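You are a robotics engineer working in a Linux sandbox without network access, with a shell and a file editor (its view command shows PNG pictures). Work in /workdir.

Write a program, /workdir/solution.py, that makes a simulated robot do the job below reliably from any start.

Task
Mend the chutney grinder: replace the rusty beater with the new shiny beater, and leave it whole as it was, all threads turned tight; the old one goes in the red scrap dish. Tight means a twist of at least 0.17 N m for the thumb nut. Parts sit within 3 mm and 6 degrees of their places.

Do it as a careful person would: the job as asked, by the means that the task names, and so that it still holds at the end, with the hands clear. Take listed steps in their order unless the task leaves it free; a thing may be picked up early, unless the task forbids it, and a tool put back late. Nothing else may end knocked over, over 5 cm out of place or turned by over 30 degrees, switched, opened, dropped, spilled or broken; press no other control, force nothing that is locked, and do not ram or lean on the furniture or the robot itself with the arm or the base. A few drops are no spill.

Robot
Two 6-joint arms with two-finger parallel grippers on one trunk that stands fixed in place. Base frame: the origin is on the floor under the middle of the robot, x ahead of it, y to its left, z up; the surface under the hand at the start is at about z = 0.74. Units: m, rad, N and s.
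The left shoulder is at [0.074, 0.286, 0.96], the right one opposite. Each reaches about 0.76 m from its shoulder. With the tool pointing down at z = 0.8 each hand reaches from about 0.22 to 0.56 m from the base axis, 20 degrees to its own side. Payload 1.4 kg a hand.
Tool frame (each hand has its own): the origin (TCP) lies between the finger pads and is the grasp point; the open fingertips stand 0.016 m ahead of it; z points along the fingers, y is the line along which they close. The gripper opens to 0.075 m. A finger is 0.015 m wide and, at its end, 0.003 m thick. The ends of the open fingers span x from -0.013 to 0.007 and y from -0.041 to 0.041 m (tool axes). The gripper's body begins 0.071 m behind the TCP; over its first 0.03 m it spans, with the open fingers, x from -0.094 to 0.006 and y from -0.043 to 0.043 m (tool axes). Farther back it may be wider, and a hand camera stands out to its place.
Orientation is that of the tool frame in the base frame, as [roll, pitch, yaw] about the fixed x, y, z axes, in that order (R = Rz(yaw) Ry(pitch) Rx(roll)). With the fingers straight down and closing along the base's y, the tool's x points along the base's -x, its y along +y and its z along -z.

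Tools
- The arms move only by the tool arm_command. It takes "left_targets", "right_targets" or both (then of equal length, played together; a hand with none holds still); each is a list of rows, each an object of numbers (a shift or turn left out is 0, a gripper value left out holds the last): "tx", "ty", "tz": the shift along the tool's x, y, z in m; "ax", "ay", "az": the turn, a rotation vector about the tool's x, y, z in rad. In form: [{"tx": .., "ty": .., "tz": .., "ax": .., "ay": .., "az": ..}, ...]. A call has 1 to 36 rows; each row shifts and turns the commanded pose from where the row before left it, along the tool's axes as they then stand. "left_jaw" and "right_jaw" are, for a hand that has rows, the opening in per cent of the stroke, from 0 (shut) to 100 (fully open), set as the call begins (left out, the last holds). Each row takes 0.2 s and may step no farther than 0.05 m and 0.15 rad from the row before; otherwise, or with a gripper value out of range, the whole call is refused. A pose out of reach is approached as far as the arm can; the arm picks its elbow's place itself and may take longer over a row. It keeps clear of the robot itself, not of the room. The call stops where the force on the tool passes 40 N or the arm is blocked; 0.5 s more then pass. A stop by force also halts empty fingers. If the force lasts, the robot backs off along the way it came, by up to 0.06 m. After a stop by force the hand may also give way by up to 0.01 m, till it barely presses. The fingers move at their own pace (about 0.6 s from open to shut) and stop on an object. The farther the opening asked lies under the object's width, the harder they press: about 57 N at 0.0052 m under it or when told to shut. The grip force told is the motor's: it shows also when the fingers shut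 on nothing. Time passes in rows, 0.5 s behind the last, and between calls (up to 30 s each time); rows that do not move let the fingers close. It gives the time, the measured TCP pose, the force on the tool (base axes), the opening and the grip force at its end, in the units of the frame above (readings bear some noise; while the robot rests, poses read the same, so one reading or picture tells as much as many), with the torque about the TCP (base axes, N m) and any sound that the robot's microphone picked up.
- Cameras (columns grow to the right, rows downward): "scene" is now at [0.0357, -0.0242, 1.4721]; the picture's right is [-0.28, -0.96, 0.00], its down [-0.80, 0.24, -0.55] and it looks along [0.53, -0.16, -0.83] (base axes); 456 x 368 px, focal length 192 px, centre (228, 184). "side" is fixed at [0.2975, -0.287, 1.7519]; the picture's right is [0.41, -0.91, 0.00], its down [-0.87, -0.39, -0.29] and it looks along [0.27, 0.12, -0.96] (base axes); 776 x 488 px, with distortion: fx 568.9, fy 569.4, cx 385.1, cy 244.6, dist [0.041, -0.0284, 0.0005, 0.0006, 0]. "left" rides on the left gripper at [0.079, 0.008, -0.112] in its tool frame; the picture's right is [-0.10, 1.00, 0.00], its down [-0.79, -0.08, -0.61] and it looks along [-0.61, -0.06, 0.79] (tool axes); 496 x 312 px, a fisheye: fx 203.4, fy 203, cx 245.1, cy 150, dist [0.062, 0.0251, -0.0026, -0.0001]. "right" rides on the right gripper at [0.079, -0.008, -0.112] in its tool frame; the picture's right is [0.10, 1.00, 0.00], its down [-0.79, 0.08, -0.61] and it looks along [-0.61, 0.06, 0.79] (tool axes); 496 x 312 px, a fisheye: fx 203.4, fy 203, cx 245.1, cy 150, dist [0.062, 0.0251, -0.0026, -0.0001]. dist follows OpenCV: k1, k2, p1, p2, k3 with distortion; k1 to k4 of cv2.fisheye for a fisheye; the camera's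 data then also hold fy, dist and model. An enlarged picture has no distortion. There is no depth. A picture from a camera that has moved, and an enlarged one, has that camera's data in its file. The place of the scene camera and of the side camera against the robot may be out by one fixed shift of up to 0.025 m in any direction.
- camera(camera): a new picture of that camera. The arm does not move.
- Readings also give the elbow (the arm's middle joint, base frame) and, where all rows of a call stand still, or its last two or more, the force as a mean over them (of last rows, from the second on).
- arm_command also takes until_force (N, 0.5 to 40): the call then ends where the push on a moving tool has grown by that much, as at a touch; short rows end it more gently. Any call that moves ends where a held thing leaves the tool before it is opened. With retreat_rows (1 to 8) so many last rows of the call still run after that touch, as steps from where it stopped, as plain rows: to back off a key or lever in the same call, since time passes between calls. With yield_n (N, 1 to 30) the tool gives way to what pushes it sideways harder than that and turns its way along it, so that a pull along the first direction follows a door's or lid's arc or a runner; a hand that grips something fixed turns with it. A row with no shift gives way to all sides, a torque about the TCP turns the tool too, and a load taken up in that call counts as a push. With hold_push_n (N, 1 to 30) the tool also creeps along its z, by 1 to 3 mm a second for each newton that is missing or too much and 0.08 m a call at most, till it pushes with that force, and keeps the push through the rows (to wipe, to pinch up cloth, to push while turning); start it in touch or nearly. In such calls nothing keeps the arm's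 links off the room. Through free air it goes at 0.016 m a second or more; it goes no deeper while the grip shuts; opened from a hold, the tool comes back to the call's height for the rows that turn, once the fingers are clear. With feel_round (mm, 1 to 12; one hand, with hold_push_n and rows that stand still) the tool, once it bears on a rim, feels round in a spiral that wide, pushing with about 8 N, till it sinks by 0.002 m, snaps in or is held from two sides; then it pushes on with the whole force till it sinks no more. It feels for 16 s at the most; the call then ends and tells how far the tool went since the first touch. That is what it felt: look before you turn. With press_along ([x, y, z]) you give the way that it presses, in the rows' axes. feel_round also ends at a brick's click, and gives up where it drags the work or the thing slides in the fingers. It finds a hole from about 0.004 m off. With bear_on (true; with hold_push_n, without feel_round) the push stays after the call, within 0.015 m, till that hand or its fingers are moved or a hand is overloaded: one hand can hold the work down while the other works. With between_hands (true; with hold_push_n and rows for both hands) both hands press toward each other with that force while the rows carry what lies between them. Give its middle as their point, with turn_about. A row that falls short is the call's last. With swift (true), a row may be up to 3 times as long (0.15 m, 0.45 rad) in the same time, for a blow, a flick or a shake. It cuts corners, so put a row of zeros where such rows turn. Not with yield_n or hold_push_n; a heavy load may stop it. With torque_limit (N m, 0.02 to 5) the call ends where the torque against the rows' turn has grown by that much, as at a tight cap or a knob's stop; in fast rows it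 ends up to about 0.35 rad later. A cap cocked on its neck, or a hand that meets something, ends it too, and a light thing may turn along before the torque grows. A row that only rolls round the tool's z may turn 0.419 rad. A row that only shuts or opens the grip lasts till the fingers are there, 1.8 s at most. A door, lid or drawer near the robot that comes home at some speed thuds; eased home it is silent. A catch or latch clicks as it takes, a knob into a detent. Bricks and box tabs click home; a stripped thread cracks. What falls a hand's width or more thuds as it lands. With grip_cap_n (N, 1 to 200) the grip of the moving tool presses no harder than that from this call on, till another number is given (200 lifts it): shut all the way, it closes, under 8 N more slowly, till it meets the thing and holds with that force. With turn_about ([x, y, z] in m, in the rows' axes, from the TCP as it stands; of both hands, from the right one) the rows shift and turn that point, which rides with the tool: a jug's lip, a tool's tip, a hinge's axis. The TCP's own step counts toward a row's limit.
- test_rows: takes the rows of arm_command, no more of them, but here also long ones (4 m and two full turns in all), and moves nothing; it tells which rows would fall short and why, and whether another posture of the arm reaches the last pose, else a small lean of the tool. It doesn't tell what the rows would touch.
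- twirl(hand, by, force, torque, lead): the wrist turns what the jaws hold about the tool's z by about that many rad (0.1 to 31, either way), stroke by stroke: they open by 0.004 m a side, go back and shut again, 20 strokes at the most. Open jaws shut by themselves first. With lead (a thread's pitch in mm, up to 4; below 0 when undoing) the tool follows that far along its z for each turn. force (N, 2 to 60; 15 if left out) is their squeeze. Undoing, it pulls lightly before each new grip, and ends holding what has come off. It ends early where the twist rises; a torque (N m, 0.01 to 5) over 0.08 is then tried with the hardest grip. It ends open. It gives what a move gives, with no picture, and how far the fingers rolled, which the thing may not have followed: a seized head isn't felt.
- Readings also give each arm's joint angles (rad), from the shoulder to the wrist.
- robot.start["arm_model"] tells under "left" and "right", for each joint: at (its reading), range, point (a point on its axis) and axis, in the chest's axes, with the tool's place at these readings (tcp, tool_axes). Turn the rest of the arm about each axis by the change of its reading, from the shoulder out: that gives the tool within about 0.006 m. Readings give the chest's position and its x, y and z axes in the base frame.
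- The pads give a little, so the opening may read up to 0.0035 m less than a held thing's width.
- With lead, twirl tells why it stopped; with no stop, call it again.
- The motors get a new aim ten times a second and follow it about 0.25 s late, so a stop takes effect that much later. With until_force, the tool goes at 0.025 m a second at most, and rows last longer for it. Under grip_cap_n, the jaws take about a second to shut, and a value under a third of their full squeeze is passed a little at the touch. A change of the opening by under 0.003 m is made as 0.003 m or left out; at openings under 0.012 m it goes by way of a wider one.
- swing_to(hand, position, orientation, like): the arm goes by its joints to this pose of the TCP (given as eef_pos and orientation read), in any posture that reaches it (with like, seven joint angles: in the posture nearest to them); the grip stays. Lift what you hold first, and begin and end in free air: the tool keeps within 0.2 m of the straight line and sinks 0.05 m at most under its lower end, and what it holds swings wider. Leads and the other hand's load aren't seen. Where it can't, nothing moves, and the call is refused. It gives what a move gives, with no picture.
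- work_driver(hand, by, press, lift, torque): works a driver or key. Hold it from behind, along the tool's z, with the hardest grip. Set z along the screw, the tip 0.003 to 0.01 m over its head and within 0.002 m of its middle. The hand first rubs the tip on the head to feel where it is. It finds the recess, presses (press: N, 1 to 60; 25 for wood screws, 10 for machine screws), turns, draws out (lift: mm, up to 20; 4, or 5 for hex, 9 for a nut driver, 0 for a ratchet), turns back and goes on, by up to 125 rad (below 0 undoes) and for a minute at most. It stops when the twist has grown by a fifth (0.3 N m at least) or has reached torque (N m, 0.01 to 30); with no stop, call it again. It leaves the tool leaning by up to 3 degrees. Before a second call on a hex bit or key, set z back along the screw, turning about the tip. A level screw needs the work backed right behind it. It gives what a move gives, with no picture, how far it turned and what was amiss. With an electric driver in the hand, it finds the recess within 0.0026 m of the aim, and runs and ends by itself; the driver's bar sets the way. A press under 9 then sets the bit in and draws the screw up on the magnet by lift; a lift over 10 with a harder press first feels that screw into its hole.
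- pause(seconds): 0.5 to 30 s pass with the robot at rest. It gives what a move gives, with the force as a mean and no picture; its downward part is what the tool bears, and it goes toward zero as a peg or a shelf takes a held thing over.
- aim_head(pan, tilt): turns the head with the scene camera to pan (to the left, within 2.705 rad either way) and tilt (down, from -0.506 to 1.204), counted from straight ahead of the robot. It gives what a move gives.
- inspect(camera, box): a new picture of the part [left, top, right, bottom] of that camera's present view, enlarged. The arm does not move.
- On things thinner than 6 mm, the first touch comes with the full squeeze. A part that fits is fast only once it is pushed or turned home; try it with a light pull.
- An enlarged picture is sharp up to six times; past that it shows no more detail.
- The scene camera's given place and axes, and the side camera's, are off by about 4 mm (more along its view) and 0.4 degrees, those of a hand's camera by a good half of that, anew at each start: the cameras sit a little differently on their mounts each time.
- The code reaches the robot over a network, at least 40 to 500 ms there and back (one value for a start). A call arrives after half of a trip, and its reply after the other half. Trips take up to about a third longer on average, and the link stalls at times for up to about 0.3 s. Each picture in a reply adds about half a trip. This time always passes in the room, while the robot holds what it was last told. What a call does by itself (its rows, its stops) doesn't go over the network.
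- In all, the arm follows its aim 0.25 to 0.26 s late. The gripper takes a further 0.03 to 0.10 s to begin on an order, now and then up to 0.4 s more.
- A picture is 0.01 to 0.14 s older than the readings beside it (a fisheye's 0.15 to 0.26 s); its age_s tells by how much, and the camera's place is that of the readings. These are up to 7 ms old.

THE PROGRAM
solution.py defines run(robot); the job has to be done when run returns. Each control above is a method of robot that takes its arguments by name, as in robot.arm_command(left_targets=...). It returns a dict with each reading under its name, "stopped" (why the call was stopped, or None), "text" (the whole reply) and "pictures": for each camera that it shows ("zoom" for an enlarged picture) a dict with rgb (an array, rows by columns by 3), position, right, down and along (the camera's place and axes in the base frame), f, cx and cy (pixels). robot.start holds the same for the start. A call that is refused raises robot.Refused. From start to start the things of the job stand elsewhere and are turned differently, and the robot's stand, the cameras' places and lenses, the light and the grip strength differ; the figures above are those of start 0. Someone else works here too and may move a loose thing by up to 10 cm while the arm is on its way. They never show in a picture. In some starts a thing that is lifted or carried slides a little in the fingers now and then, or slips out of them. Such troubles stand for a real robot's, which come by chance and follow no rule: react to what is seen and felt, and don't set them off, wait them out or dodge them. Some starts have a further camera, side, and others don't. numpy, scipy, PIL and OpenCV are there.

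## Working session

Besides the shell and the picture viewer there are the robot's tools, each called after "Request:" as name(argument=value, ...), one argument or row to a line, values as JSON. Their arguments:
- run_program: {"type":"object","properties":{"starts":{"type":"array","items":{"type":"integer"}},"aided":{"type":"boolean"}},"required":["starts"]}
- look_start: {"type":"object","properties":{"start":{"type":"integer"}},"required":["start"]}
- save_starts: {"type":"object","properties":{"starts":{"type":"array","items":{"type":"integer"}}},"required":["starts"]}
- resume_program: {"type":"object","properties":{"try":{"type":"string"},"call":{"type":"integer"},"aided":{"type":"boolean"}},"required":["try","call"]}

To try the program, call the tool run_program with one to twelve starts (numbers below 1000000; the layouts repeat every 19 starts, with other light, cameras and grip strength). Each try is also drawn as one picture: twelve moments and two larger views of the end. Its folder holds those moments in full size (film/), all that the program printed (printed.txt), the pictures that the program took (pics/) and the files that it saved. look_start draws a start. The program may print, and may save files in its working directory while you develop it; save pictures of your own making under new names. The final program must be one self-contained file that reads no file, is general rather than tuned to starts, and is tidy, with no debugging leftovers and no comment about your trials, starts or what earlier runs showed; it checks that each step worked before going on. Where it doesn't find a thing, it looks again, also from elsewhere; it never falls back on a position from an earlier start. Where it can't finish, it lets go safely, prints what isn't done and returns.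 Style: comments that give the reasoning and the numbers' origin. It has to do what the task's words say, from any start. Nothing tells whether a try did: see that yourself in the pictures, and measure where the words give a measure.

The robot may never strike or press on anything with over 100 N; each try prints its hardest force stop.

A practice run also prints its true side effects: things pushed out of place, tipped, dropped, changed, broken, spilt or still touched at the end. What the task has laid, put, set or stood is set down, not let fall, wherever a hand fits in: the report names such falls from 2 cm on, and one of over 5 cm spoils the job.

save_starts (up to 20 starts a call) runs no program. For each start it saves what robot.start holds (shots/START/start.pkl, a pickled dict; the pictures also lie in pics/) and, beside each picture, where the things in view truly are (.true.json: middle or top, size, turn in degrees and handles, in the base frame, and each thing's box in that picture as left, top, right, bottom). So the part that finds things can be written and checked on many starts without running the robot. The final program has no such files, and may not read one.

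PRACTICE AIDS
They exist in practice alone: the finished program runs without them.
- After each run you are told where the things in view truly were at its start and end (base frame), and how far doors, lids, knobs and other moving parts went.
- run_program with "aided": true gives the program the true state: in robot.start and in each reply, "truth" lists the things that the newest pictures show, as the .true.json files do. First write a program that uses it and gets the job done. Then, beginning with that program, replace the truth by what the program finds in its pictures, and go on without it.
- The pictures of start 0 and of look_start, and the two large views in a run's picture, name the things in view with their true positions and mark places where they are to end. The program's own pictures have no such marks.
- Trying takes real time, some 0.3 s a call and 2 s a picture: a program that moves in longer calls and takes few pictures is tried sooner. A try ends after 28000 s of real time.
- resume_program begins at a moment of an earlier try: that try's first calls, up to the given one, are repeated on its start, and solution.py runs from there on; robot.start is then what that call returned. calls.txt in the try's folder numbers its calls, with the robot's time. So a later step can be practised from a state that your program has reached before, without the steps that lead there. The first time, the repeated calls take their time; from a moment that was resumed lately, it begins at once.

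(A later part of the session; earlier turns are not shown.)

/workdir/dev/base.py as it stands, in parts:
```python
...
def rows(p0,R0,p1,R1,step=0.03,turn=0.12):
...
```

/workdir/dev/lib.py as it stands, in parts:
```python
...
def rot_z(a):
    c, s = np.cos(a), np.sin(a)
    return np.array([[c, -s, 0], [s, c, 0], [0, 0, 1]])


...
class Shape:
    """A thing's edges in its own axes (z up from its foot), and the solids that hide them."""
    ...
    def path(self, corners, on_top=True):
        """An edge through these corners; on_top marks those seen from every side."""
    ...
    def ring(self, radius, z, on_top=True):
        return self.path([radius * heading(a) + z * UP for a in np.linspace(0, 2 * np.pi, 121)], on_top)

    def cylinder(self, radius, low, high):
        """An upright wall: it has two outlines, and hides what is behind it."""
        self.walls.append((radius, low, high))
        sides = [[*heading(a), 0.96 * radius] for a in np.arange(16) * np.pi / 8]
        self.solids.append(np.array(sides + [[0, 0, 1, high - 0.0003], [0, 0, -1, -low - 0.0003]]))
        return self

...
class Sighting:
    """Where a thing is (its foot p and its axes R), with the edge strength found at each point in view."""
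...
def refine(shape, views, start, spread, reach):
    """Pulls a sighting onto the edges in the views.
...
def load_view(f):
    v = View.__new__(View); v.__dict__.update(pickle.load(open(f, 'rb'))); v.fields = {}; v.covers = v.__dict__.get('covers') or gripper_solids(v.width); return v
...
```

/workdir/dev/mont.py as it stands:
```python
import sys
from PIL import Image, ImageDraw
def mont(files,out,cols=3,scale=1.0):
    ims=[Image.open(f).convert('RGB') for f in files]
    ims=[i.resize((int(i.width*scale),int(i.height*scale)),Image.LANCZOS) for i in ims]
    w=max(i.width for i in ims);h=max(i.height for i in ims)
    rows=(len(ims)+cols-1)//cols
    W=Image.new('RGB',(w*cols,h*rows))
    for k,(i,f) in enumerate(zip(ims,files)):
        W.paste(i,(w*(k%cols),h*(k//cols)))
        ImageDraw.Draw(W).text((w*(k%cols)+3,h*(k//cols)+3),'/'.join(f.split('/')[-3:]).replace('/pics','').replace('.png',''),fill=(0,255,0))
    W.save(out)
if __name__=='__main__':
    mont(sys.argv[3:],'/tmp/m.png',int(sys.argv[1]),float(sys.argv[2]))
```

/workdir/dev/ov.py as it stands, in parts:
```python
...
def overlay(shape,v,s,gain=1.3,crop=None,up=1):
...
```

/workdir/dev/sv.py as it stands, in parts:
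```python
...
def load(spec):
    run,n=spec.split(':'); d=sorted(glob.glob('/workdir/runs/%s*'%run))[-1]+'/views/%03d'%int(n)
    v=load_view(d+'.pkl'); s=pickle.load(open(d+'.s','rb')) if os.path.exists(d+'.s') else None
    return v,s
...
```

```bash
cd /workdir && cat dev/ov.py; cat dev/lib.py | head -80; ls runs | tail -30; grep -h "NOTE openjar" runs/045_*/printed.txt
```

```text
import sys; sys.path.insert(0,'/workdir/dev')
from lib import *
from PIL import Image
from mont import mont
def V(run,*ns):
    import glob
    d=sorted(glob.glob('/workdir/runs/%s*'%run))[-1]
    return [load_view(d+'/views/%03d.pkl'%n) for n in ns]
_K=[0]
def nudged(views,s):
    import copy
    out=[]
    for v,n in zip(views,s.nudges):
        w=copy.copy(v);w.c=v.c+n*v.f;out.append(w)
    return out
def overlay(shape,v,s,gain=1.3,crop=None,up=1):
    im=np.clip(v.rgb.astype(float)*gain,0,255).astype(np.uint8)
    P=np.zeros((0,3))
    if shape is not None:
        P,_=shape.seen_from((v.p-s.p)@s.R);P=s.p+P@s.R.T
    px=v.project(P);ok=v.shows(P,px)
    if crop:
        c=v.project(s.p+s.R[:,2]*crop[1]);h=int(crop[0]*v.f[0]/np.linalg.norm(s.p-v.p));o=np.rint(c-h).astype(int);up=496/(2*h)
        im=cv2.warpAffine(im,np.array([[up,0,-o[0]*up+up/2-.5],[0,up,-o[1]*up+up/2-.5]]),(496,496),flags=cv2.INTER_CUBIC);px=(px-o)*up
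    for u in px[ok]: cv2.circle(im,tuple(np.rint((u-0.5)*8).astype(int)),9,(0,255,0),-1,cv2.LINE_AA,3)
    _K[0]+=1;f='/tmp/ov%d.png'%_K[0];Image.fromarray(im).save(f);return f
def rzmap(views,s,rs,zs,blur=1.2,half=None):
    out=np.zeros((len(zs),len(rs)));a=np.linspace(0,2*np.pi,90,endpoint=False);cnt=0
    for v in views:
        F=edge_field(v.rgb,blur);F=np.stack([F.real,F.imag],-1).astype(np.float32)
        U=np.stack([np.cos(a),np.sin(a),0*a],1);T=np.stack([-np.sin(a),np.cos(a),0*a],1)
        P=s.p+(rs[None,:,None,None]*U+zs[:,None,None,None]*UP)@s.R.T
        px=v.project(P);t=v.project(P+1e-5*T@s.R.T)-px;t=t@[1,1j];t/=abs(t)
        ok=v.shows(P,px)
        e=v.sample(F,px)@[1,1j];out+=(ok*np.maximum((-e*np.conj(t)**2).real,0)).sum(-1);cnt=cnt+ok.sum(-1)
    return out/np.maximum(cnt,30)
def show_rz(M,rs,zs,name,thr=0.3):
    pk=np.argwhere((M==ndimage.maximum_filter(M,5))&(M>thr));pk=sorted(pk,key=lambda k:-M[tuple(k)])[:10]
    print(name,' '.join('(r%.1f z%.1f %.2f)'%(rs[j]*1e3,zs[i]*1e3,M[i,j]) for i,j in pk))
    f='/tmp/rz_%s.png'%name;Image.fromarray(np.clip(M*300,0,255).astype(np.uint8)[::-1]).resize((len(rs)*400//len(zs),400),Image.NEAREST).save(f);return f
FREE=np.array([.003,.003,.003,.02,.02,.1])

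def go(name,shape,views,near,z,rad,rs=None,zs=None,spread=FREE,step=0.0005,crop=None,fs=None,gs=None,pick=slice(1,4,2),gain=1.3):
    near=np.array(near);t=time.time()
    c=search(shape,views,Sheet(near-rad,near+rad,step),z,count=3);t1=time.time()
    r=[refine(shape,views,s,spread,3*step) for s in c]
    s=max(r,key=lambda s:s.fit);print(name,[round(float(x.fit),2) for x in c],'->',s.p,np.degrees([s.yaw,s.tilt]).round(1),[round(x.fit,2) for x in r],'%.1f %.1f'%(t1-t,time.time()-t1),'nudge',np.abs(s.nudges).max().round(4))
    views=nudged(views,s)
    if rs is not None: gs.append(show_rz(rzmap(views,s,rs,zs),rs,zs,name))
    if fs is not None: fs.extend(overlay(shape,v,s,crop=crop,gain=gain) for v in views[pick])
    s.views=views
    return s
A=lambda a,b,d=0.2:np.arange(a,b,d)*1e-3
from collections import namedtuple
from contextlib import suppress
from itertools import product

import cv2
import numpy as np
from scipy import ndimage
from scipy.linalg import block_diag
from scipy.optimize import least_squares
from scipy.spatial.transform import Rotation

UP = np.array([0.0, 0.0, 1.0])
SIDE = {"left": 1, "right": -1}
TABLE_Z = 0.74


class Failed(Exception):
    """A step could not be done; the text says which."""


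# ---------------------------------------------------------------- geometry

def turn(vector):
    return Rotation.from_rotvec(vector).as_matrix()


def turn_of(matrix):
    return Rotation.from_matrix(matrix).as_rotvec()


def rot_x(a):
    c, s = np.cos(a), np.sin(a)
    return np.array([[1, 0, 0], [0, c, -s], [0, s, c]])


def rot_y(a):
    c, s = np.cos(a), np.sin(a)
    return np.array([[c, 0, s], [0, 1, 0], [-s, 0, c]])


def rot_z(a):
    c, s = np.cos(a), np.sin(a)
    return np.array([[c, -s, 0], [s, c, 0], [0, 0, 1]])


def wrap(a, period=2 * np.pi):
    return (a + period / 2) % period - period / 2


def heading(a):
    return np.array([np.cos(a), np.sin(a), 0.0])


def at_height(p, z):
    return np.array([p[0], p[1], z])


def flat_distance(p, q):
    return float(np.hypot(p[0] - q[0], p[1] - q[1]))


HANGING = np.diag([-1.0, 1.0, -1.0])


def down(yaw, lean=0.0):
    """Fingers down, the hand's camera looking along `yaw`; `lean` swings the fingertips that way."""
    return rot_z(yaw) @ rot_y(-lean) @ HANGING


def yaw_of(R):
    """The yaw of down() that has the same closing line as R."""
    return np.arctan2(-R[0, 1], R[1, 1])


# Link lengths and joint ranges are those of robot.start["arm_model"], with the joints set straight.
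UPPER_ARM, FOREARM, WRIST = 0.264, np.array([0.245, 0.0, 0.06]), np.array([0.0, 0.0, -0.074])
WRIST_TO_TCP = np.array([0.0439, 0.0, 0.1663])
JOINT_LOW = np.array([-2.58, -1.53, 0.035, -1.536, 0.035, -2.059])
JOINT_HIGH = np.array([3.01, 2.059, 3.05, 1.536, 3.10, 2.059])

043_start16
043_start17
043_start6
043_start7
043_start8
043_start9
044_start19
044_start20
044_start21
044_start22
044_start23
044_start24
044_start25
044_start26
044_start27
044_start28
044_start29
044_start37
045_start22
045_start23
045_start26
045_start30
045_start31
045_start32
045_start33
045_start34
045_start35
045_start36
045_start38
045_start39
```

```bash
cd /workdir; cat dev/rp.py; cat dev/sv.py; cat dev/ends.py; cat dev/final.sh dev/b.sh
```

```text
# replay of a final-form run's pictures with the calibration of a dev run of the same start
import sys,json,glob; sys.path.insert(0,'/workdir/dev')
from ov import *
def pic(run,num,job,width=0.04):
    f=glob.glob('/workdir/runs/%s/pics/%03d_*.png'%(run,num))[0]
    d=json.load(open(f[:-3]+'json'));d['rgb']=np.array(Image.open(f).convert('RGB'))
    return d,f
def placed(d,hand,width=0.04):
    v=hand.errors.place(View(d));v.covers=gripper_solids(width);return v
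# sv.py run:num ... : logged views with the best sighting overlaid -> /tmp/m.png
import sys; sys.path.insert(0,'/workdir/dev')
from ov import *
import lib,glob
def load(spec):
    run,n=spec.split(':'); d=sorted(glob.glob('/workdir/runs/%s*'%run))[-1]+'/views/%03d'%int(n)
    v=load_view(d+'.pkl'); s=pickle.load(open(d+'.s','rb')) if os.path.exists(d+'.s') else None
    return v,s
if __name__=='__main__':
    fs=[]
    for spec in sys.argv[3:]:
        v,s=load(spec)
        fs.append(overlay(getattr(lib,s['shape']),v,Sighting(s['S'][0]['p'],s['S'][0]['R']),gain=1.3) if s and s['S'] else overlay(None,v,None))
    mont(fs,'/tmp/m.png',int(sys.argv[1]),float(sys.argv[2]))
# ends.py RUN : true yaws of jar, lid, beater at the end and at the start
import sys,glob,pickle,numpy as np
for d in sorted(glob.glob('/workdir/runs/%s*'%sys.argv[1])):
    seq={}
    for f in sorted(glob.glob(d+'/views/*.pkl')):
        v=pickle.load(open(f,'rb'))
        for k,t in v['truth'].items(): seq.setdefault(k,[]).append((v['num'],t.get('yaw')))
    def ch(k):
        o=[]
        for n,y in seq[k]:
            if not o or o[-1][1]!=y: o.append((n,y))
        return ' '.join('%d:%d'%x for x in o)
    print(d[-7:],'jar',ch('chutney jar'),'| lid',ch('chutney jar lid')[-40:],'| new',ch('shiny beater')[-30:])
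#!/bin/bash
cd /workdir; cat src/head.txt src/p[0-9]*.py | grep -v '# DEV$' | python3 -c "import sys;sys.stdout.write(sys.stdin.read().rstrip()+'\n')" > solution.py
python3 -m pyflakes solution.py; python3 -c "import ast;ast.parse(open('/workdir/solution.py').read())"; wc solution.py; grep -n "dbg\|log_\|DEV" solution.py
#!/bin/bash
cd /workdir; cat src/p[0-9]*.py dev/devlib.py dev/devrun.py "$@" > solution.py; cp solution.py dev/lib.py; python3 -m pyflakes solution.py 2>/dev/null | grep -v "imported but" ; python3 -c "import ast;ast.parse(open('/workdir/solution.py').read())"
```

```bash
cd /workdir && ls runs/045_start22 runs/044_start26; grep "NOTE openjar" runs/045_*/out.txt; cat dev/devlib.py dev/devrun.py; cat dev/s.sh
```

```text
runs/044_start26:
calls.txt
film
film.png
pics
printed.txt
solution.py

runs/045_start22:
calls.txt
cmds.pkl
film
film.png
out.txt
pics
printed.txt
solution.py
state_01.pkl
state_02.pkl
state_03.pkl
state_04.pkl
state_05.pkl
state_06.pkl
state_07.pkl
state_08.pkl
state_09.pkl
state_10.pkl
state_11.pkl
state_12.pkl
state_13.pkl
views
runs/045_start22/out.txt:NOTE openjar v52 L134.4 J135.0 T136.0 [ 0.4137 -0.0863  0.7412]
runs/045_start22/out.txt:NOTE openjar v67 L134.4 J135.0 T136.0 [ 0.4132 -0.0864  0.7412]
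runs/045_start23/out.txt:NOTE openjar v52 L131.7 J132.6 T133.0 [ 0.412  -0.0832  0.7417]
runs/045_start23/out.txt:NOTE openjar v69 L131.7 J132.6 T132.0 [ 0.4103 -0.0857  0.7417]
runs/045_start26/out.txt:NOTE openjar v50 L136.8 J135.9 T136.0 [ 0.4107 -0.0878  0.7413]
runs/045_start26/out.txt:NOTE openjar v67 L137.3 J135.9 T137.0 [ 0.4121 -0.0855  0.7413]
runs/045_start30/out.txt:NOTE openjar v54 L133.7 J133.7 T135.0 [ 0.4145 -0.0905  0.7418]
runs/045_start30/out.txt:NOTE openjar v71 L133.7 J133.7 T135.0 [ 0.4122 -0.0909  0.7418]
runs/045_start31/out.txt:NOTE openjar v54 L135.4 J134.7 T137.0 [ 0.4171 -0.0854  0.7413]
runs/045_start31/out.txt:NOTE openjar v69 L135.4 J134.7 T137.0 [ 0.4182 -0.0843  0.7413]
runs/045_start32/out.txt:NOTE openjar v50 L134.7 J134.1 T135.0 [ 0.415  -0.0872  0.7408]
runs/045_start32/out.txt:NOTE openjar v65 L134.4 J134.1 T134.0 [ 0.4118 -0.0902  0.7408]
runs/045_start33/out.txt:NOTE openjar v50 L133.5 J134.0 T136.0 [ 0.4168 -0.0836  0.7421]
runs/045_start33/out.txt:NOTE openjar v65 L133.2 J134.0 T136.0 [ 0.416  -0.0859  0.7421]
runs/045_start34/out.txt:NOTE openjar v50 L135.1 J134.7 T136.0 [ 0.4143 -0.0863  0.7405]
runs/045_start34/out.txt:NOTE openjar v65 L134.9 J134.7 T136.0 [ 0.4136 -0.0878  0.7405]
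runs/045_start35/out.txt:NOTE openjar v50 L132.3 J132.7 T134.0 [ 0.4141 -0.0873  0.7413]
runs/045_start35/out.txt:NOTE openjar v65 L132.0 J132.7 T133.0 [ 0.4118 -0.0903  0.7413]
runs/045_start36/out.txt:NOTE openjar v50 L134.2 J134.8 T136.0 [ 0.4145 -0.0846  0.7425]
runs/045_start36/out.txt:NOTE openjar v69 L133.7 J134.8 T135.0 [ 0.4121 -0.0864  0.7425]
runs/045_start38/out.txt:NOTE openjar v50 L134.3 J133.5 T135.0 [ 0.4145 -0.0868  0.7418]
runs/045_start38/out.txt:NOTE openjar v65 L133.8 J133.5 T134.0 [ 0.4125 -0.09    0.7418]
runs/045_start39/out.txt:NOTE openjar v50 L134.5 J134.1 T135.0 [ 0.4106 -0.0873  0.7422]
runs/045_start39/out.txt:NOTE openjar v65 L134.2 J134.1 T135.0 [ 0.4097 -0.0887  0.7422]
import os, sys, pickle, time
np.set_printoptions(precision=4, suppress=True, linewidth=220)
_OUT = open('out.txt', 'w', buffering=1) if os.path.exists('.link') else sys.stdout
_NCALL = [0]
def dbg(*a):
    print(*a, file=_OUT)
def log_call(arm, rows, options):
    r = arm.reply; h = arm.hand; p, R = arm.pose()
    if rows:
        with open('cmds.pkl', 'ab') as f: pickle.dump((r['t'], h, None if r['stopped'] else (arm.command, arm.p, arm.R, arm.trim)), f)
    extra = [l for l in r['text'].split('\n') if not l.startswith(('left_', 'right_', 'chest', 'head', 't:')) and 'joints allow' not in l and 'stops so far' not in l]
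    dbg('  .', h[0], 't%.1f' % r['t'], 'n%d' % len(rows), {k.replace(h + '_', ''): (round(v, 2) if isinstance(v, float) else v) for k, v in options.items()} or '', p, 'e', ((p - arm.p) * 1000).round(1), np.degrees(turn_of(R @ arm.R.T)).round(1), 'F', arm.force.round(1), 'T', arm.torque, 'w', arm.width, 'g', r[h + '_grip_force'], extra or '')
_NV = [0]
TRUTH = {}
def log_view(arm, view, T=None):
    _NV[0] += 1
    os.makedirs('views', exist_ok=True)
    view.num = _NV[0]; view.hand = arm.hand; view.width = arm.width; view.truth = {t['name']: t for t in T or []}; TRUTH.update(view.truth)
    pickle.dump(view.__dict__, open('views/%03d.pkl' % _NV[0], 'wb'))
    dbg('  view', _NV[0], arm.hand[0])
def load_view(f):
    v = View.__new__(View); v.__dict__.update(pickle.load(open(f, 'rb'))); v.fields = {}; v.covers = v.__dict__.get('covers') or gripper_solids(v.width); return v
def survey_views(n, hand, run='008'):
    out = []
    for d in pickle.load(open(sorted(__import__('glob').glob('/workdir/runs/*_start%d/cal.pkl' % n))[-1], 'rb'))[hand]['V']:
        v = View.__new__(View); v.__dict__.update(d); v.covers = gripper_solids(0.075); v.fields = {}; out.append(v)
    return out
def truth(robot, names=None, cam='side'):
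    r = robot.camera(camera=cam)
    T = {t['name']: t for t in r.get('truth', [])}
    if names:
        dbg('    truth', *[(n, T[n].get('centre'), T[n].get('yaw'), T[n].get('tilt')) for n in names if n in T])
    return T
def cached_arms(robot, f):
    D = pickle.load(open(f, 'rb')); A = {}
    for h in SIDE:
        a = A[h] = Arm.__new__(Arm); a.robot, a.hand, a.side, a.reply = robot, h, SIDE[h], robot.start
        a.errors = ArmErrors.__new__(ArmErrors); a.errors.__dict__.update(D[h]['E']); a.aim_here(); a.lens = View(pickle.load(open('/workdir/shots/0/start.pkl', 'rb'))['pictures'][h])
    return A
def resume_arms(robot, cal, run):
    A = cached_arms(robot, cal)
    if os.path.exists('/workdir/runs/%s/cmds.pkl' % run):
      with open('/workdir/runs/%s/cmds.pkl' % run, 'rb') as f, open('cmds.pkl', 'ab') as g:
        while True:
            try: e = pickle.load(f)
            except EOFError: break
            if e[0] > robot.start['t'] + 0.05: break
            pickle.dump(e, g); a = A[e[1]]
            if e[2]: a.command, a.p, a.R, a.trim = (e[2] + (np.zeros(3),))[:4]
            else: a.aim_here()
    return A['left'], A['right']
def tr(robot, *names, cam='right'):
    T = truth(robot, None, cam)
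    dbg('   T', *['%s %s y%d t%d;' % (n.split()[-1], T[n]['centre'], T[n]['yaw'], T[n]['tilt']) if n in T else n + ' unseen' for n in names], '| hand')
    return T
NAMES = {'jar': 'chutney jar', 'tray': 'brass tray', 'lid': 'chutney jar lid', 'collar': 'sealing collar'}
def true_foot(name, T):
    t = T.get(NAMES.get(name, name)) or T.get('red ' + name)
    if t is None: return None
    if 'centre' not in t: return at_height(t['top'], 0.74), t['yaw'], 0
    y = np.radians(t['yaw']); off = {'jar': 0.023, 'lid': 0.017}.get(name, 0)
    return np.array(t['centre']) - off * heading(y) - t['size'][2] / 2 * UP, t['yaw'], t['tilt']
def log_sighting(hand, thing, view, S, guess=None):
    T = view.truth if view is not None else TRUTH
    s = S[0] if S else None; t = true_foot(thing.name, T); guess = guess or thing.at
    if view is not None:
        pickle.dump(dict(name=thing.name, shape=[k for k, v in globals().items() if v is (thing.loose_shape if hand.held is thing else thing.shape)][0], S=[x.__dict__ for x in S], guess=guess and guess.__dict__, true=t), open('views/%03d.s' % view.num, 'wb'))
    if s is None: dbg('S', thing.name, 'none'); return
    dbg('S', hand.hand[0], 'v%s' % getattr(view, 'num', '-'), thing.name + ('*' if hand.held is thing else ''), s.p, 'y%.0f t%.1f' % tuple(np.degrees([s.yaw, s.tilt])), 'fit', [round(float(x.fit), 2) for x in S],
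        'dguess', '' if guess is None else ((s.p - guess.p) * 1000).round(1), 'dtrue', '' if t is None else '%s y%.0f t%d' % (((s.p - t[0]) * 1000).round(1), np.degrees(wrap(s.yaw - np.radians(t[1]), np.pi)), t[2]))
def save_state(job, i):
    class P(pickle.Pickler):
        def persistent_id(self, o):
            if o is job.right.robot: return 'robot'
            if isinstance(o, Shape): return [k for k, v in globals().items() if v is o][0]
            if isinstance(o, type) and o.__name__ in globals() and globals()[o.__name__] is o and o.__module__ == Job.__module__: return o.__name__
    for v in getattr(job, 'views', []): v.fields = {}
    t = max(job.left.reply['t'], job.right.reply['t'])
    with open('state_%02d.pkl' % i, 'wb') as f: P(f).dump((t, i, job))
def load_state(robot, f):
    class U(pickle.Unpickler):
        def persistent_load(self, k): return robot if k == 'robot' else globals()[k]
    return U(open(f, 'rb')).load()
def run(robot):
    import traceback
    first = 0
    if robot.start['t'] > 1:
        f = open('/workdir/dev/resume.txt').read().strip(); t, first, job = load_state(robot, f); dbg('resumed', f, t, robot.start['t'])
    else:
        job = Job(robot)
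    stop = int(open('/workdir/dev/stop.txt').read()) if os.path.exists('/workdir/dev/stop.txt') else 99
    for i, (what, step) in enumerate(job.steps()):
        if i < first: continue
        if i >= stop: return
        if i: save_state(job, i)
        dbg('STEP', i, what, 't%.1f' % max(job.left.reply['t'], job.right.reply['t']), 'cpu %.0f' % time.process_time())
        try: globals().get("before_step", lambda *a: 0)(job, i); job.attempt(step)
        except Exception:
            dbg('ERROR', traceback.format_exc()); print('failed at', what, traceback.format_exc()[-300:]); job.let_go_safely(); return
    dbg('DONE'); print('done')
#!/bin/bash
# s.sh RUN [pattern]: compact log of run(s)
cd /workdir; for d in runs/$1*; do echo "== $d"; grep -E "${2:-^(S|STEP|calib|ERR|jar|twist|DONE|NOTE)}" $d/out.txt | sed 's/fit \[\([0-9.]*\)[^]]*\]/f\1/; s/  */ /g; s/\[ /[/g' | cut -c1-${3:-170}; done
```

```bash
cd /workdir && dev/b.sh && cat > /tmp/oj.py <<'EOF'
import sys,re,glob; sys.path.insert(0,'/workdir/dev')
from ov import *
def add_jar(shape, z):
    shape.ring(0.0575, z + 0.109)
    for y in (0.0105, -0.0105):
        shape.path([(0.062, y, z + 0.1065), (0.108, y, z + 0.1065), (0.114, y, z + 0.101)])
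        shape.path([(0.114, y, z + 0.101), (0.102, y, z + 0.052), (0.094, y, z + 0.043), (0.068, y, z + 0.04)], False)
    return shape.ring(0.0695, z + 0.004, False).cylinder(0.0695, z + 0.002, z + 0.008).cylinder(0.055, z + 0.06, z + 0.104)
OJ=add_jar(Shape(0.003,90),0)
fs=[]
for d in sorted(glob.glob('/workdir/runs/045_*')):
    for l in open(d+'/out.txt'):
        m=re.match(r'NOTE openjar v(\d+) L(\S+) J(\S+) T(\S+) \[(.*)\]',l)
        if not m: continue
        v=load_view(d+'/views/%03d.pkl'%int(m[1])); p=np.array(m[5].split(),float); J=np.radians(float(m[3]))
        out=[]
        for off in (-0.12,-0.06,0,0.06,0.12):
            s=refine(OJ,[v],Sighting(p,rot_z(J+off)),[0.004,0.004,0.003,0.004,0.004,0.1],0.006)
            out.append(s)
        b=max(out,key=lambda s:s.evidence)
        print(d[-7:],m[1],'L',m[2],'J',m[3],'T',m[4],'best %.1f'%np.degrees(b.yaw),'fit %.2f'%b.fit,((b.p-p)*1e3).round(1),[('%.1f'%np.degrees(s.yaw),'%.0f'%s.evidence) for s in out])
        if len(fs)<6 and int(m[1])<60: fs.append(overlay(OJ,v,b))
mont(fs,'/tmp/m.png',3,1.0)
EOF
python3 /tmp/oj.py
```

```text
start22 52 L 134.4 J 135.0 T 136.0 best 136.5 fit 0.70 [-0.7  1.6  0.2] [('130.3', '75'), ('133.2', '90'), ('136.5', '99'), ('136.5', '98'), ('142.2', '77')]
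start22 67 L 134.4 J 135.0 T 136.0 best 136.6 fit 0.67 [-0.7  0.4 -0.2] [('130.2', '86'), ('132.8', '103'), ('136.6', '108'), ('136.6', '107'), ('142.9', '89')]
start23 52 L 131.7 J 132.6 T 133.0 best 132.9 fit 0.73 [-0.5 -1.1 -0.7] [('128.6', '109'), ('129.0', '109'), ('132.9', '122'), ('135.2', '108'), ('138.1', '102')]
start23 69 L 131.7 J 132.6 T 132.0 best 132.4 fit 0.74 [ 0.3  0.5 -0.6] [('128.2', '97'), ('129.1', '95'), ('132.4', '111'), ('135.0', '96'), ('140.3', '86')]
start26 50 L 136.8 J 135.9 T 136.0 best 136.7 fit 0.73 [-1.4  0.3  0.1] [('130.6', '84'), ('133.2', '94'), ('136.7', '104'), ('139.2', '89'), ('140.6', '88')]
start26 67 L 137.3 J 135.9 T 137.0 best 137.5 fit 0.73 [ 0.4 -0.5  0.1] [('130.9', '83'), ('133.6', '97'), ('137.5', '110'), ('137.5', '109'), ('142.8', '87')]
start30 54 L 133.7 J 133.7 T 135.0 best 134.8 fit 0.72 [-1.7  0.2 -0.3] [('127.9', '80'), ('131.1', '97'), ('134.8', '105'), ('134.8', '105'), ('139.7', '85')]
start30 71 L 133.7 J 133.7 T 135.0 best 134.7 fit 0.72 [ 0.2  0.  -0.3] [('130.5', '93'), ('131.0', '95'), ('134.7', '107'), ('137.2', '92'), ('139.7', '86')]
start31 54 L 135.4 J 134.7 T 137.0 best 137.1 fit 0.77 [-0.2  0.6  0.6] [('130.5', '86'), ('133.6', '97'), ('137.1', '111'), ('137.1', '111'), ('140.0', '98')]
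start31 69 L 135.4 J 134.7 T 137.0 best 137.5 fit 0.73 [0.2 0.  0.3] [('128.0', '80'), ('134.3', '101'), ('137.5', '105'), ('137.5', '105'), ('139.4', '90')]
start32 50 L 134.7 J 134.1 T 135.0 best 135.0 fit 0.73 [-1.7 -0.5  0.3] [('129.4', '85'), ('130.7', '89'), ('135.0', '109'), ('135.0', '108'), ('137.8', '93')]
start32 65 L 134.4 J 134.1 T 134.0 best 134.0 fit 0.74 [0.  0.6 0. ] [('128.4', '90'), ('130.8', '93'), ('134.0', '111'), ('136.8', '94'), ('140.8', '86')]
start33 50 L 133.5 J 134.0 T 136.0 best 136.7 fit 0.72 [ 0.2  0.9 -0.1] [('129.4', '93'), ('133.1', '108'), ('136.7', '119'), ('136.7', '119'), ('139.3', '105')]
start33 65 L 133.2 J 134.0 T 136.0 best 136.2 fit 0.69 [-0.2  1.6 -0.3] [('130.0', '91'), ('132.9', '110'), ('136.2', '112'), ('136.2', '112'), ('140.6', '95')]
start34 50 L 135.1 J 134.7 T 136.0 best 136.1 fit 0.74 [-0.2  0.1  0.1] [('131.0', '83'), ('132.4', '95'), ('136.1', '109'), ('136.1', '109'), ('140.4', '82')]
start34 65 L 134.9 J 134.7 T 136.0 best 135.8 fit 0.75 [ 0.3  0.1 -0. ] [('131.3', '92'), ('132.1', '96'), ('135.8', '112'), ('138.4', '93'), ('139.8', '91')]
start35 50 L 132.3 J 132.7 T 134.0 best 133.2 fit 0.74 [ 0.1  1.6 -0.1] [('128.9', '94'), ('128.9', '93'), ('133.2', '109'), ('136.2', '94'), ('139.2', '88')]
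start35 65 L 132.0 J 132.7 T 133.0 best 132.5 fit 0.72 [ 1.   1.8 -0.4] [('127.9', '93'), ('132.4', '106'), ('132.5', '106'), ('137.2', '86'), ('140.0', '83')]
start36 50 L 134.2 J 134.8 T 136.0 best 136.4 fit 0.74 [-0.9  1.2 -0.2] [('129.9', '94'), ('132.4', '112'), ('136.4', '125'), ('136.4', '126'), ('142.0', '100')]
start36 69 L 133.7 J 134.8 T 135.0 best 135.8 fit 0.73 [ 0.4  0.4 -0.9] [('131.4', '107'), ('131.6', '107'), ('135.8', '125'), ('138.7', '108'), ('142.1', '94')]
start38 50 L 134.3 J 133.5 T 135.0 best 135.1 fit 0.74 [ 0.4  1.1 -0.6] [('131.2', '92'), ('131.3', '94'), ('135.1', '110'), ('135.1', '109'), ('140.9', '77')]
start38 65 L 133.8 J 133.5 T 134.0 best 134.5 fit 0.72 [ 0.7  1.7 -0.6] [('130.5', '93'), ('130.6', '94'), ('134.5', '105'), ('137.3', '86'), ('142.5', '77')]
start39 50 L 134.5 J 134.1 T 135.0 best 135.1 fit 0.69 [ 0.8  0.4 -0.6] [('130.6', '88'), ('130.6', '89'), ('135.1', '99'), ('138.0', '98'), ('138.5', '95')]
start39 65 L 134.2 J 134.1 T 135.0 best 134.6 fit 0.69 [ 0.6 -0.2 -0.9] [('130.4', '99'), ('130.4', '99'), ('134.6', '114'), ('137.5', '97'), ('140.6', '84')]
```

View /tmp/m.png

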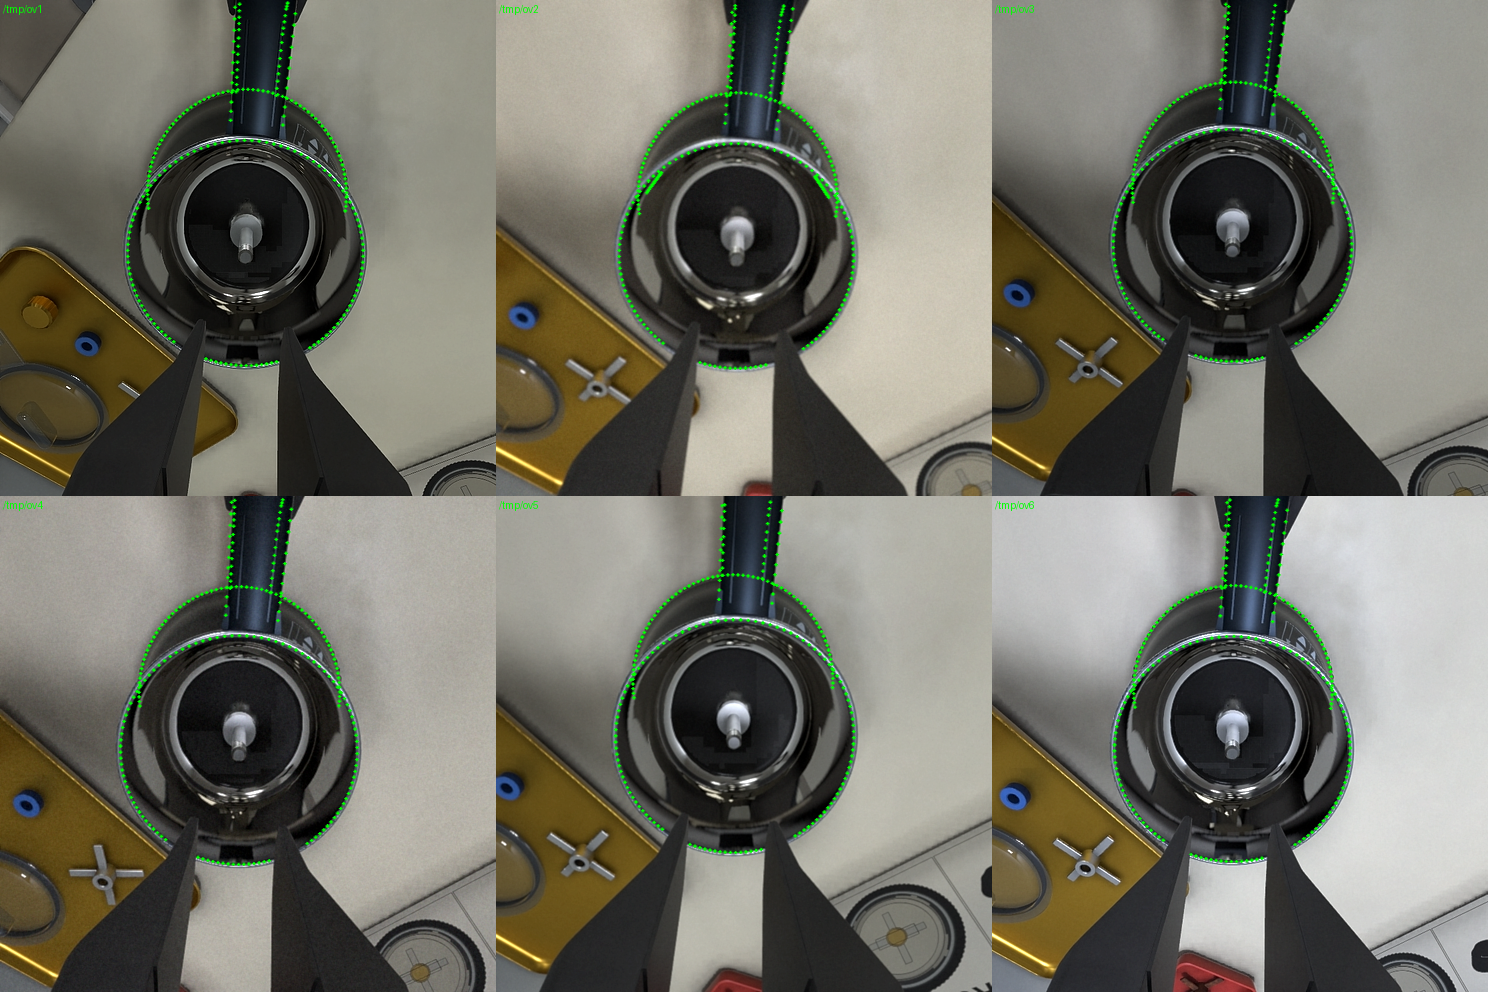

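```bash
cd /workdir && python3 dev/ends.py 045 | sed 's/jar .* \([0-9]*:1[23][0-9]\) /jar \1 /' | cut -c1-260; cat > /tmp/y.py <<'EOF'
import sys,glob,pickle,re,numpy as np
for d in sorted(glob.glob('/workdir/runs/%s*'%sys.argv[1])):
    step=0;rows={}
    for l in open(d+'/out.txt'):
        if l.startswith('STEP'): step=int(l.split()[1])
        m=re.match(r'  view (\d+)',l)
        if m and step>=8:
            T=pickle.load(open(d+'/views/%03d.pkl'%int(m[1]),'rb'))['truth']
            for k,s in (('chutney jar','J'),('shiny beater','B'),('chutney jar lid','L')):
                if k in T and (s!='L' or step>=12) and (s!='B' or step>=9): 
                    r=rows.setdefault(step,{}).setdefault(s,[])
                    y=T[k]['yaw']%180
                    if not r or r[-1]!=y: r.append(y)
    print(d[-7:],' | '.join('%d '%s+' '.join(k+','.join('%d'%y for y in v[:3]) for k,v in r.items()) for s,r in rows.items()))
EOF
python3 /tmp/y.py 045; python3 /tmp/y.py 043
```

```text
start22 jar 71:136 74:-100 76:-73 | new -44 65:-43 66:-44 74:80 76:107
start23 jar 67:134 76:-111 78:-109
start26 jar 69:139 74:-80
start30 jar 70:136 79:-84 81:-55
start31 jar 73:136 76:-115 78:-114 | new :-42 68:-44 71:-43 76:66 78:67
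start32 jar 64:135 72:-108
start33 jar 67:136 72:-71
start34 jar 70:136 72:-117 | new -42 60:-43 62:-42 64:-43 72:64
start35 jar 69:135 72:-35 | new :2 52:-43 54:-44 64:-45 72:145
start36 jar 68:136 76:-82
start38 jar 70:134 72:-47 | new 44 60:-45 64:-46 67:-45 72:134
start39 jar 67:136 72:-128
start22 8 J136 | 9 J136 B137 | 10 J136,135 B137,136,137 | 11 J136 B136 | 12 J136 B136 L153,136 | 13 J136,80,107 B136,80,107 L136,80,107
start23 8 J133 | 9 J133 B135 | 10 J132 B135,134 | 11 J132 B134 | 12 J132 B134 L151,134 | 13 J132,67,69 B134,69,71 L134,69,70
start26 8 J136 | 9 J136 B138 | 10 J136,137 B139,138,139 | 11 J137 B138 | 12 J137 B138,139 L152,137 | 13 J137,98 B139,100 L137,98
start30 8 J135 | 9 J135 B137 | 10 J135,134,135 B137,136,137 | 11 J135 B136 | 12 J135 B136 L168,136,135 | 13 J135,96,124 B136,96,125 L135,96,124
start31 8 J137 | 9 J137 B137 | 10 J137 B137,138 | 11 J137 B136 | 12 J137,138 B136,137 L152,136 | 13 J138,67,68 B137,66,67 L136,65,66
start32 8 J135 | 9 J135 B137 | 10 J135,134 B137,136 | 11 J134 B135 | 12 J134 B135 L152,136 | 13 J134,71 B135,72 L136,73
start33 8 J136 | 9 J136 B136 | 10 J136,135,136 B136 | 11 J136 B135 | 12 J136 B135,136 L168,135 | 13 J136,109 B136,109 L135,108
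start34 8 J136 | 9 J136 B138 | 10 J136 B138,137,138 | 11 J136 B137 | 12 J136 B137 L168,137,136 | 13 J136,63 B137,64 L136,63
start35 8 J134 | 9 J134 B136 | 10 J134,133,134 B136 | 11 J133 B135 | 12 J133 B135 L6,135 | 13 J133,144 B135,145 L135,145
start36 8 J136 | 9 J136 B137 | 10 J136,135 B137,136,137 | 11 J135 B136 | 12 J135 B136 L168,136 | 13 J135,97 B136,98 L136,98
start38 8 J135 | 9 J135 B136 | 10 J135,134 B136,135 | 11 J134 B134 | 12 J134 B134,135 L9,135,134 | 13 J134,133 B135,134 L134,133
start39 8 J135 | 9 J135 B137 | 10 J135,134,135 B137,136 | 11 J135 B135 | 12 J135 B135,136 L179,136,135 | 13 J135,51 B136,52 L135,51
start10 8 J135 | 9 J135 B137 | 10 J135,136 B137,136,137 | 11 J136 B136 | 12 J136 B136 L168,135,134 | 13 J136,56 B136,57 L134,55
start11 8 J135 | 9 J135 B137 | 10 J135,134 B137 | 11 J134 B136 | 12 J134,135,134 B136 L168,135,134 | 13 J134,95,124 B136,97,126 L134,95,124
start12 8 J136 | 9 J136 B137 | 10 J136 B137,136,137 | 11 J137 B135 | 12 J137 B136,135 L168,134 | 13 J137,67,69 B135,66,68 L134,64,66
start13 8 J135 | 9 J135 B136 | 10 J135,134,135 B136 | 11 J135 B135 | 12 J135 B135 L168,134,133 | 13 J135,74 B135,74 L133,72
start14 8 J135 | 9 J135 B136 | 10 J135,136 B136 | 11 J135 B135 | 12 J135 B135 L153,134,133 | 13 J135,111 B135,111 L133,109
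start15 8 J137 | 9 J137 B137 | 10 J137,136 B137 | 11 J136 B136 | 12 J136 B136 L152,135 | 13 J136,65 B136,65 L135,64
start16 8 J137 | 9 J137 B137 | 10 J137,136,137 B137,138 | 11 J137 B137 | 12 J137 B137 L6,135 | 13 J137,145 B137,145 L135,143
start17 8 J133 | 9 J133 B136 | 10 J133 B136,135 | 11 J133 B134 | 12 J133 B134 L21,134,133 | 13 J133,99 B134,100 L133,98
_start6 8 J135 | 9 J135 B136 | 10 J135,134 B136,135 | 11 J134 B135 | 12 J134 B135,134 L155,134,133 | 13 J134,109 B134,109 L133,107
_start7 8 J137 | 9 J137 B138 | 10 J137,136,137 B138,137,138 | 11 J137 B138 | 12 J137 B138 L155,135 | 13 J137,101 B138,101 L135,98
_start8 8 J137 | 9 J137 B138 | 10 J137,136,137 B138,137,138 | 11 J137 B137 | 12 J137 B137 L152,136,135 | 13 J137,97 B137,97 L135,96
_start9 8 J136 | 9 J136 B137 | 10 J136,135 B137,136 | 11 J135 B136 | 12 J135 B136 L7,134 | 13 J135,155 B136,155 L134,154
```

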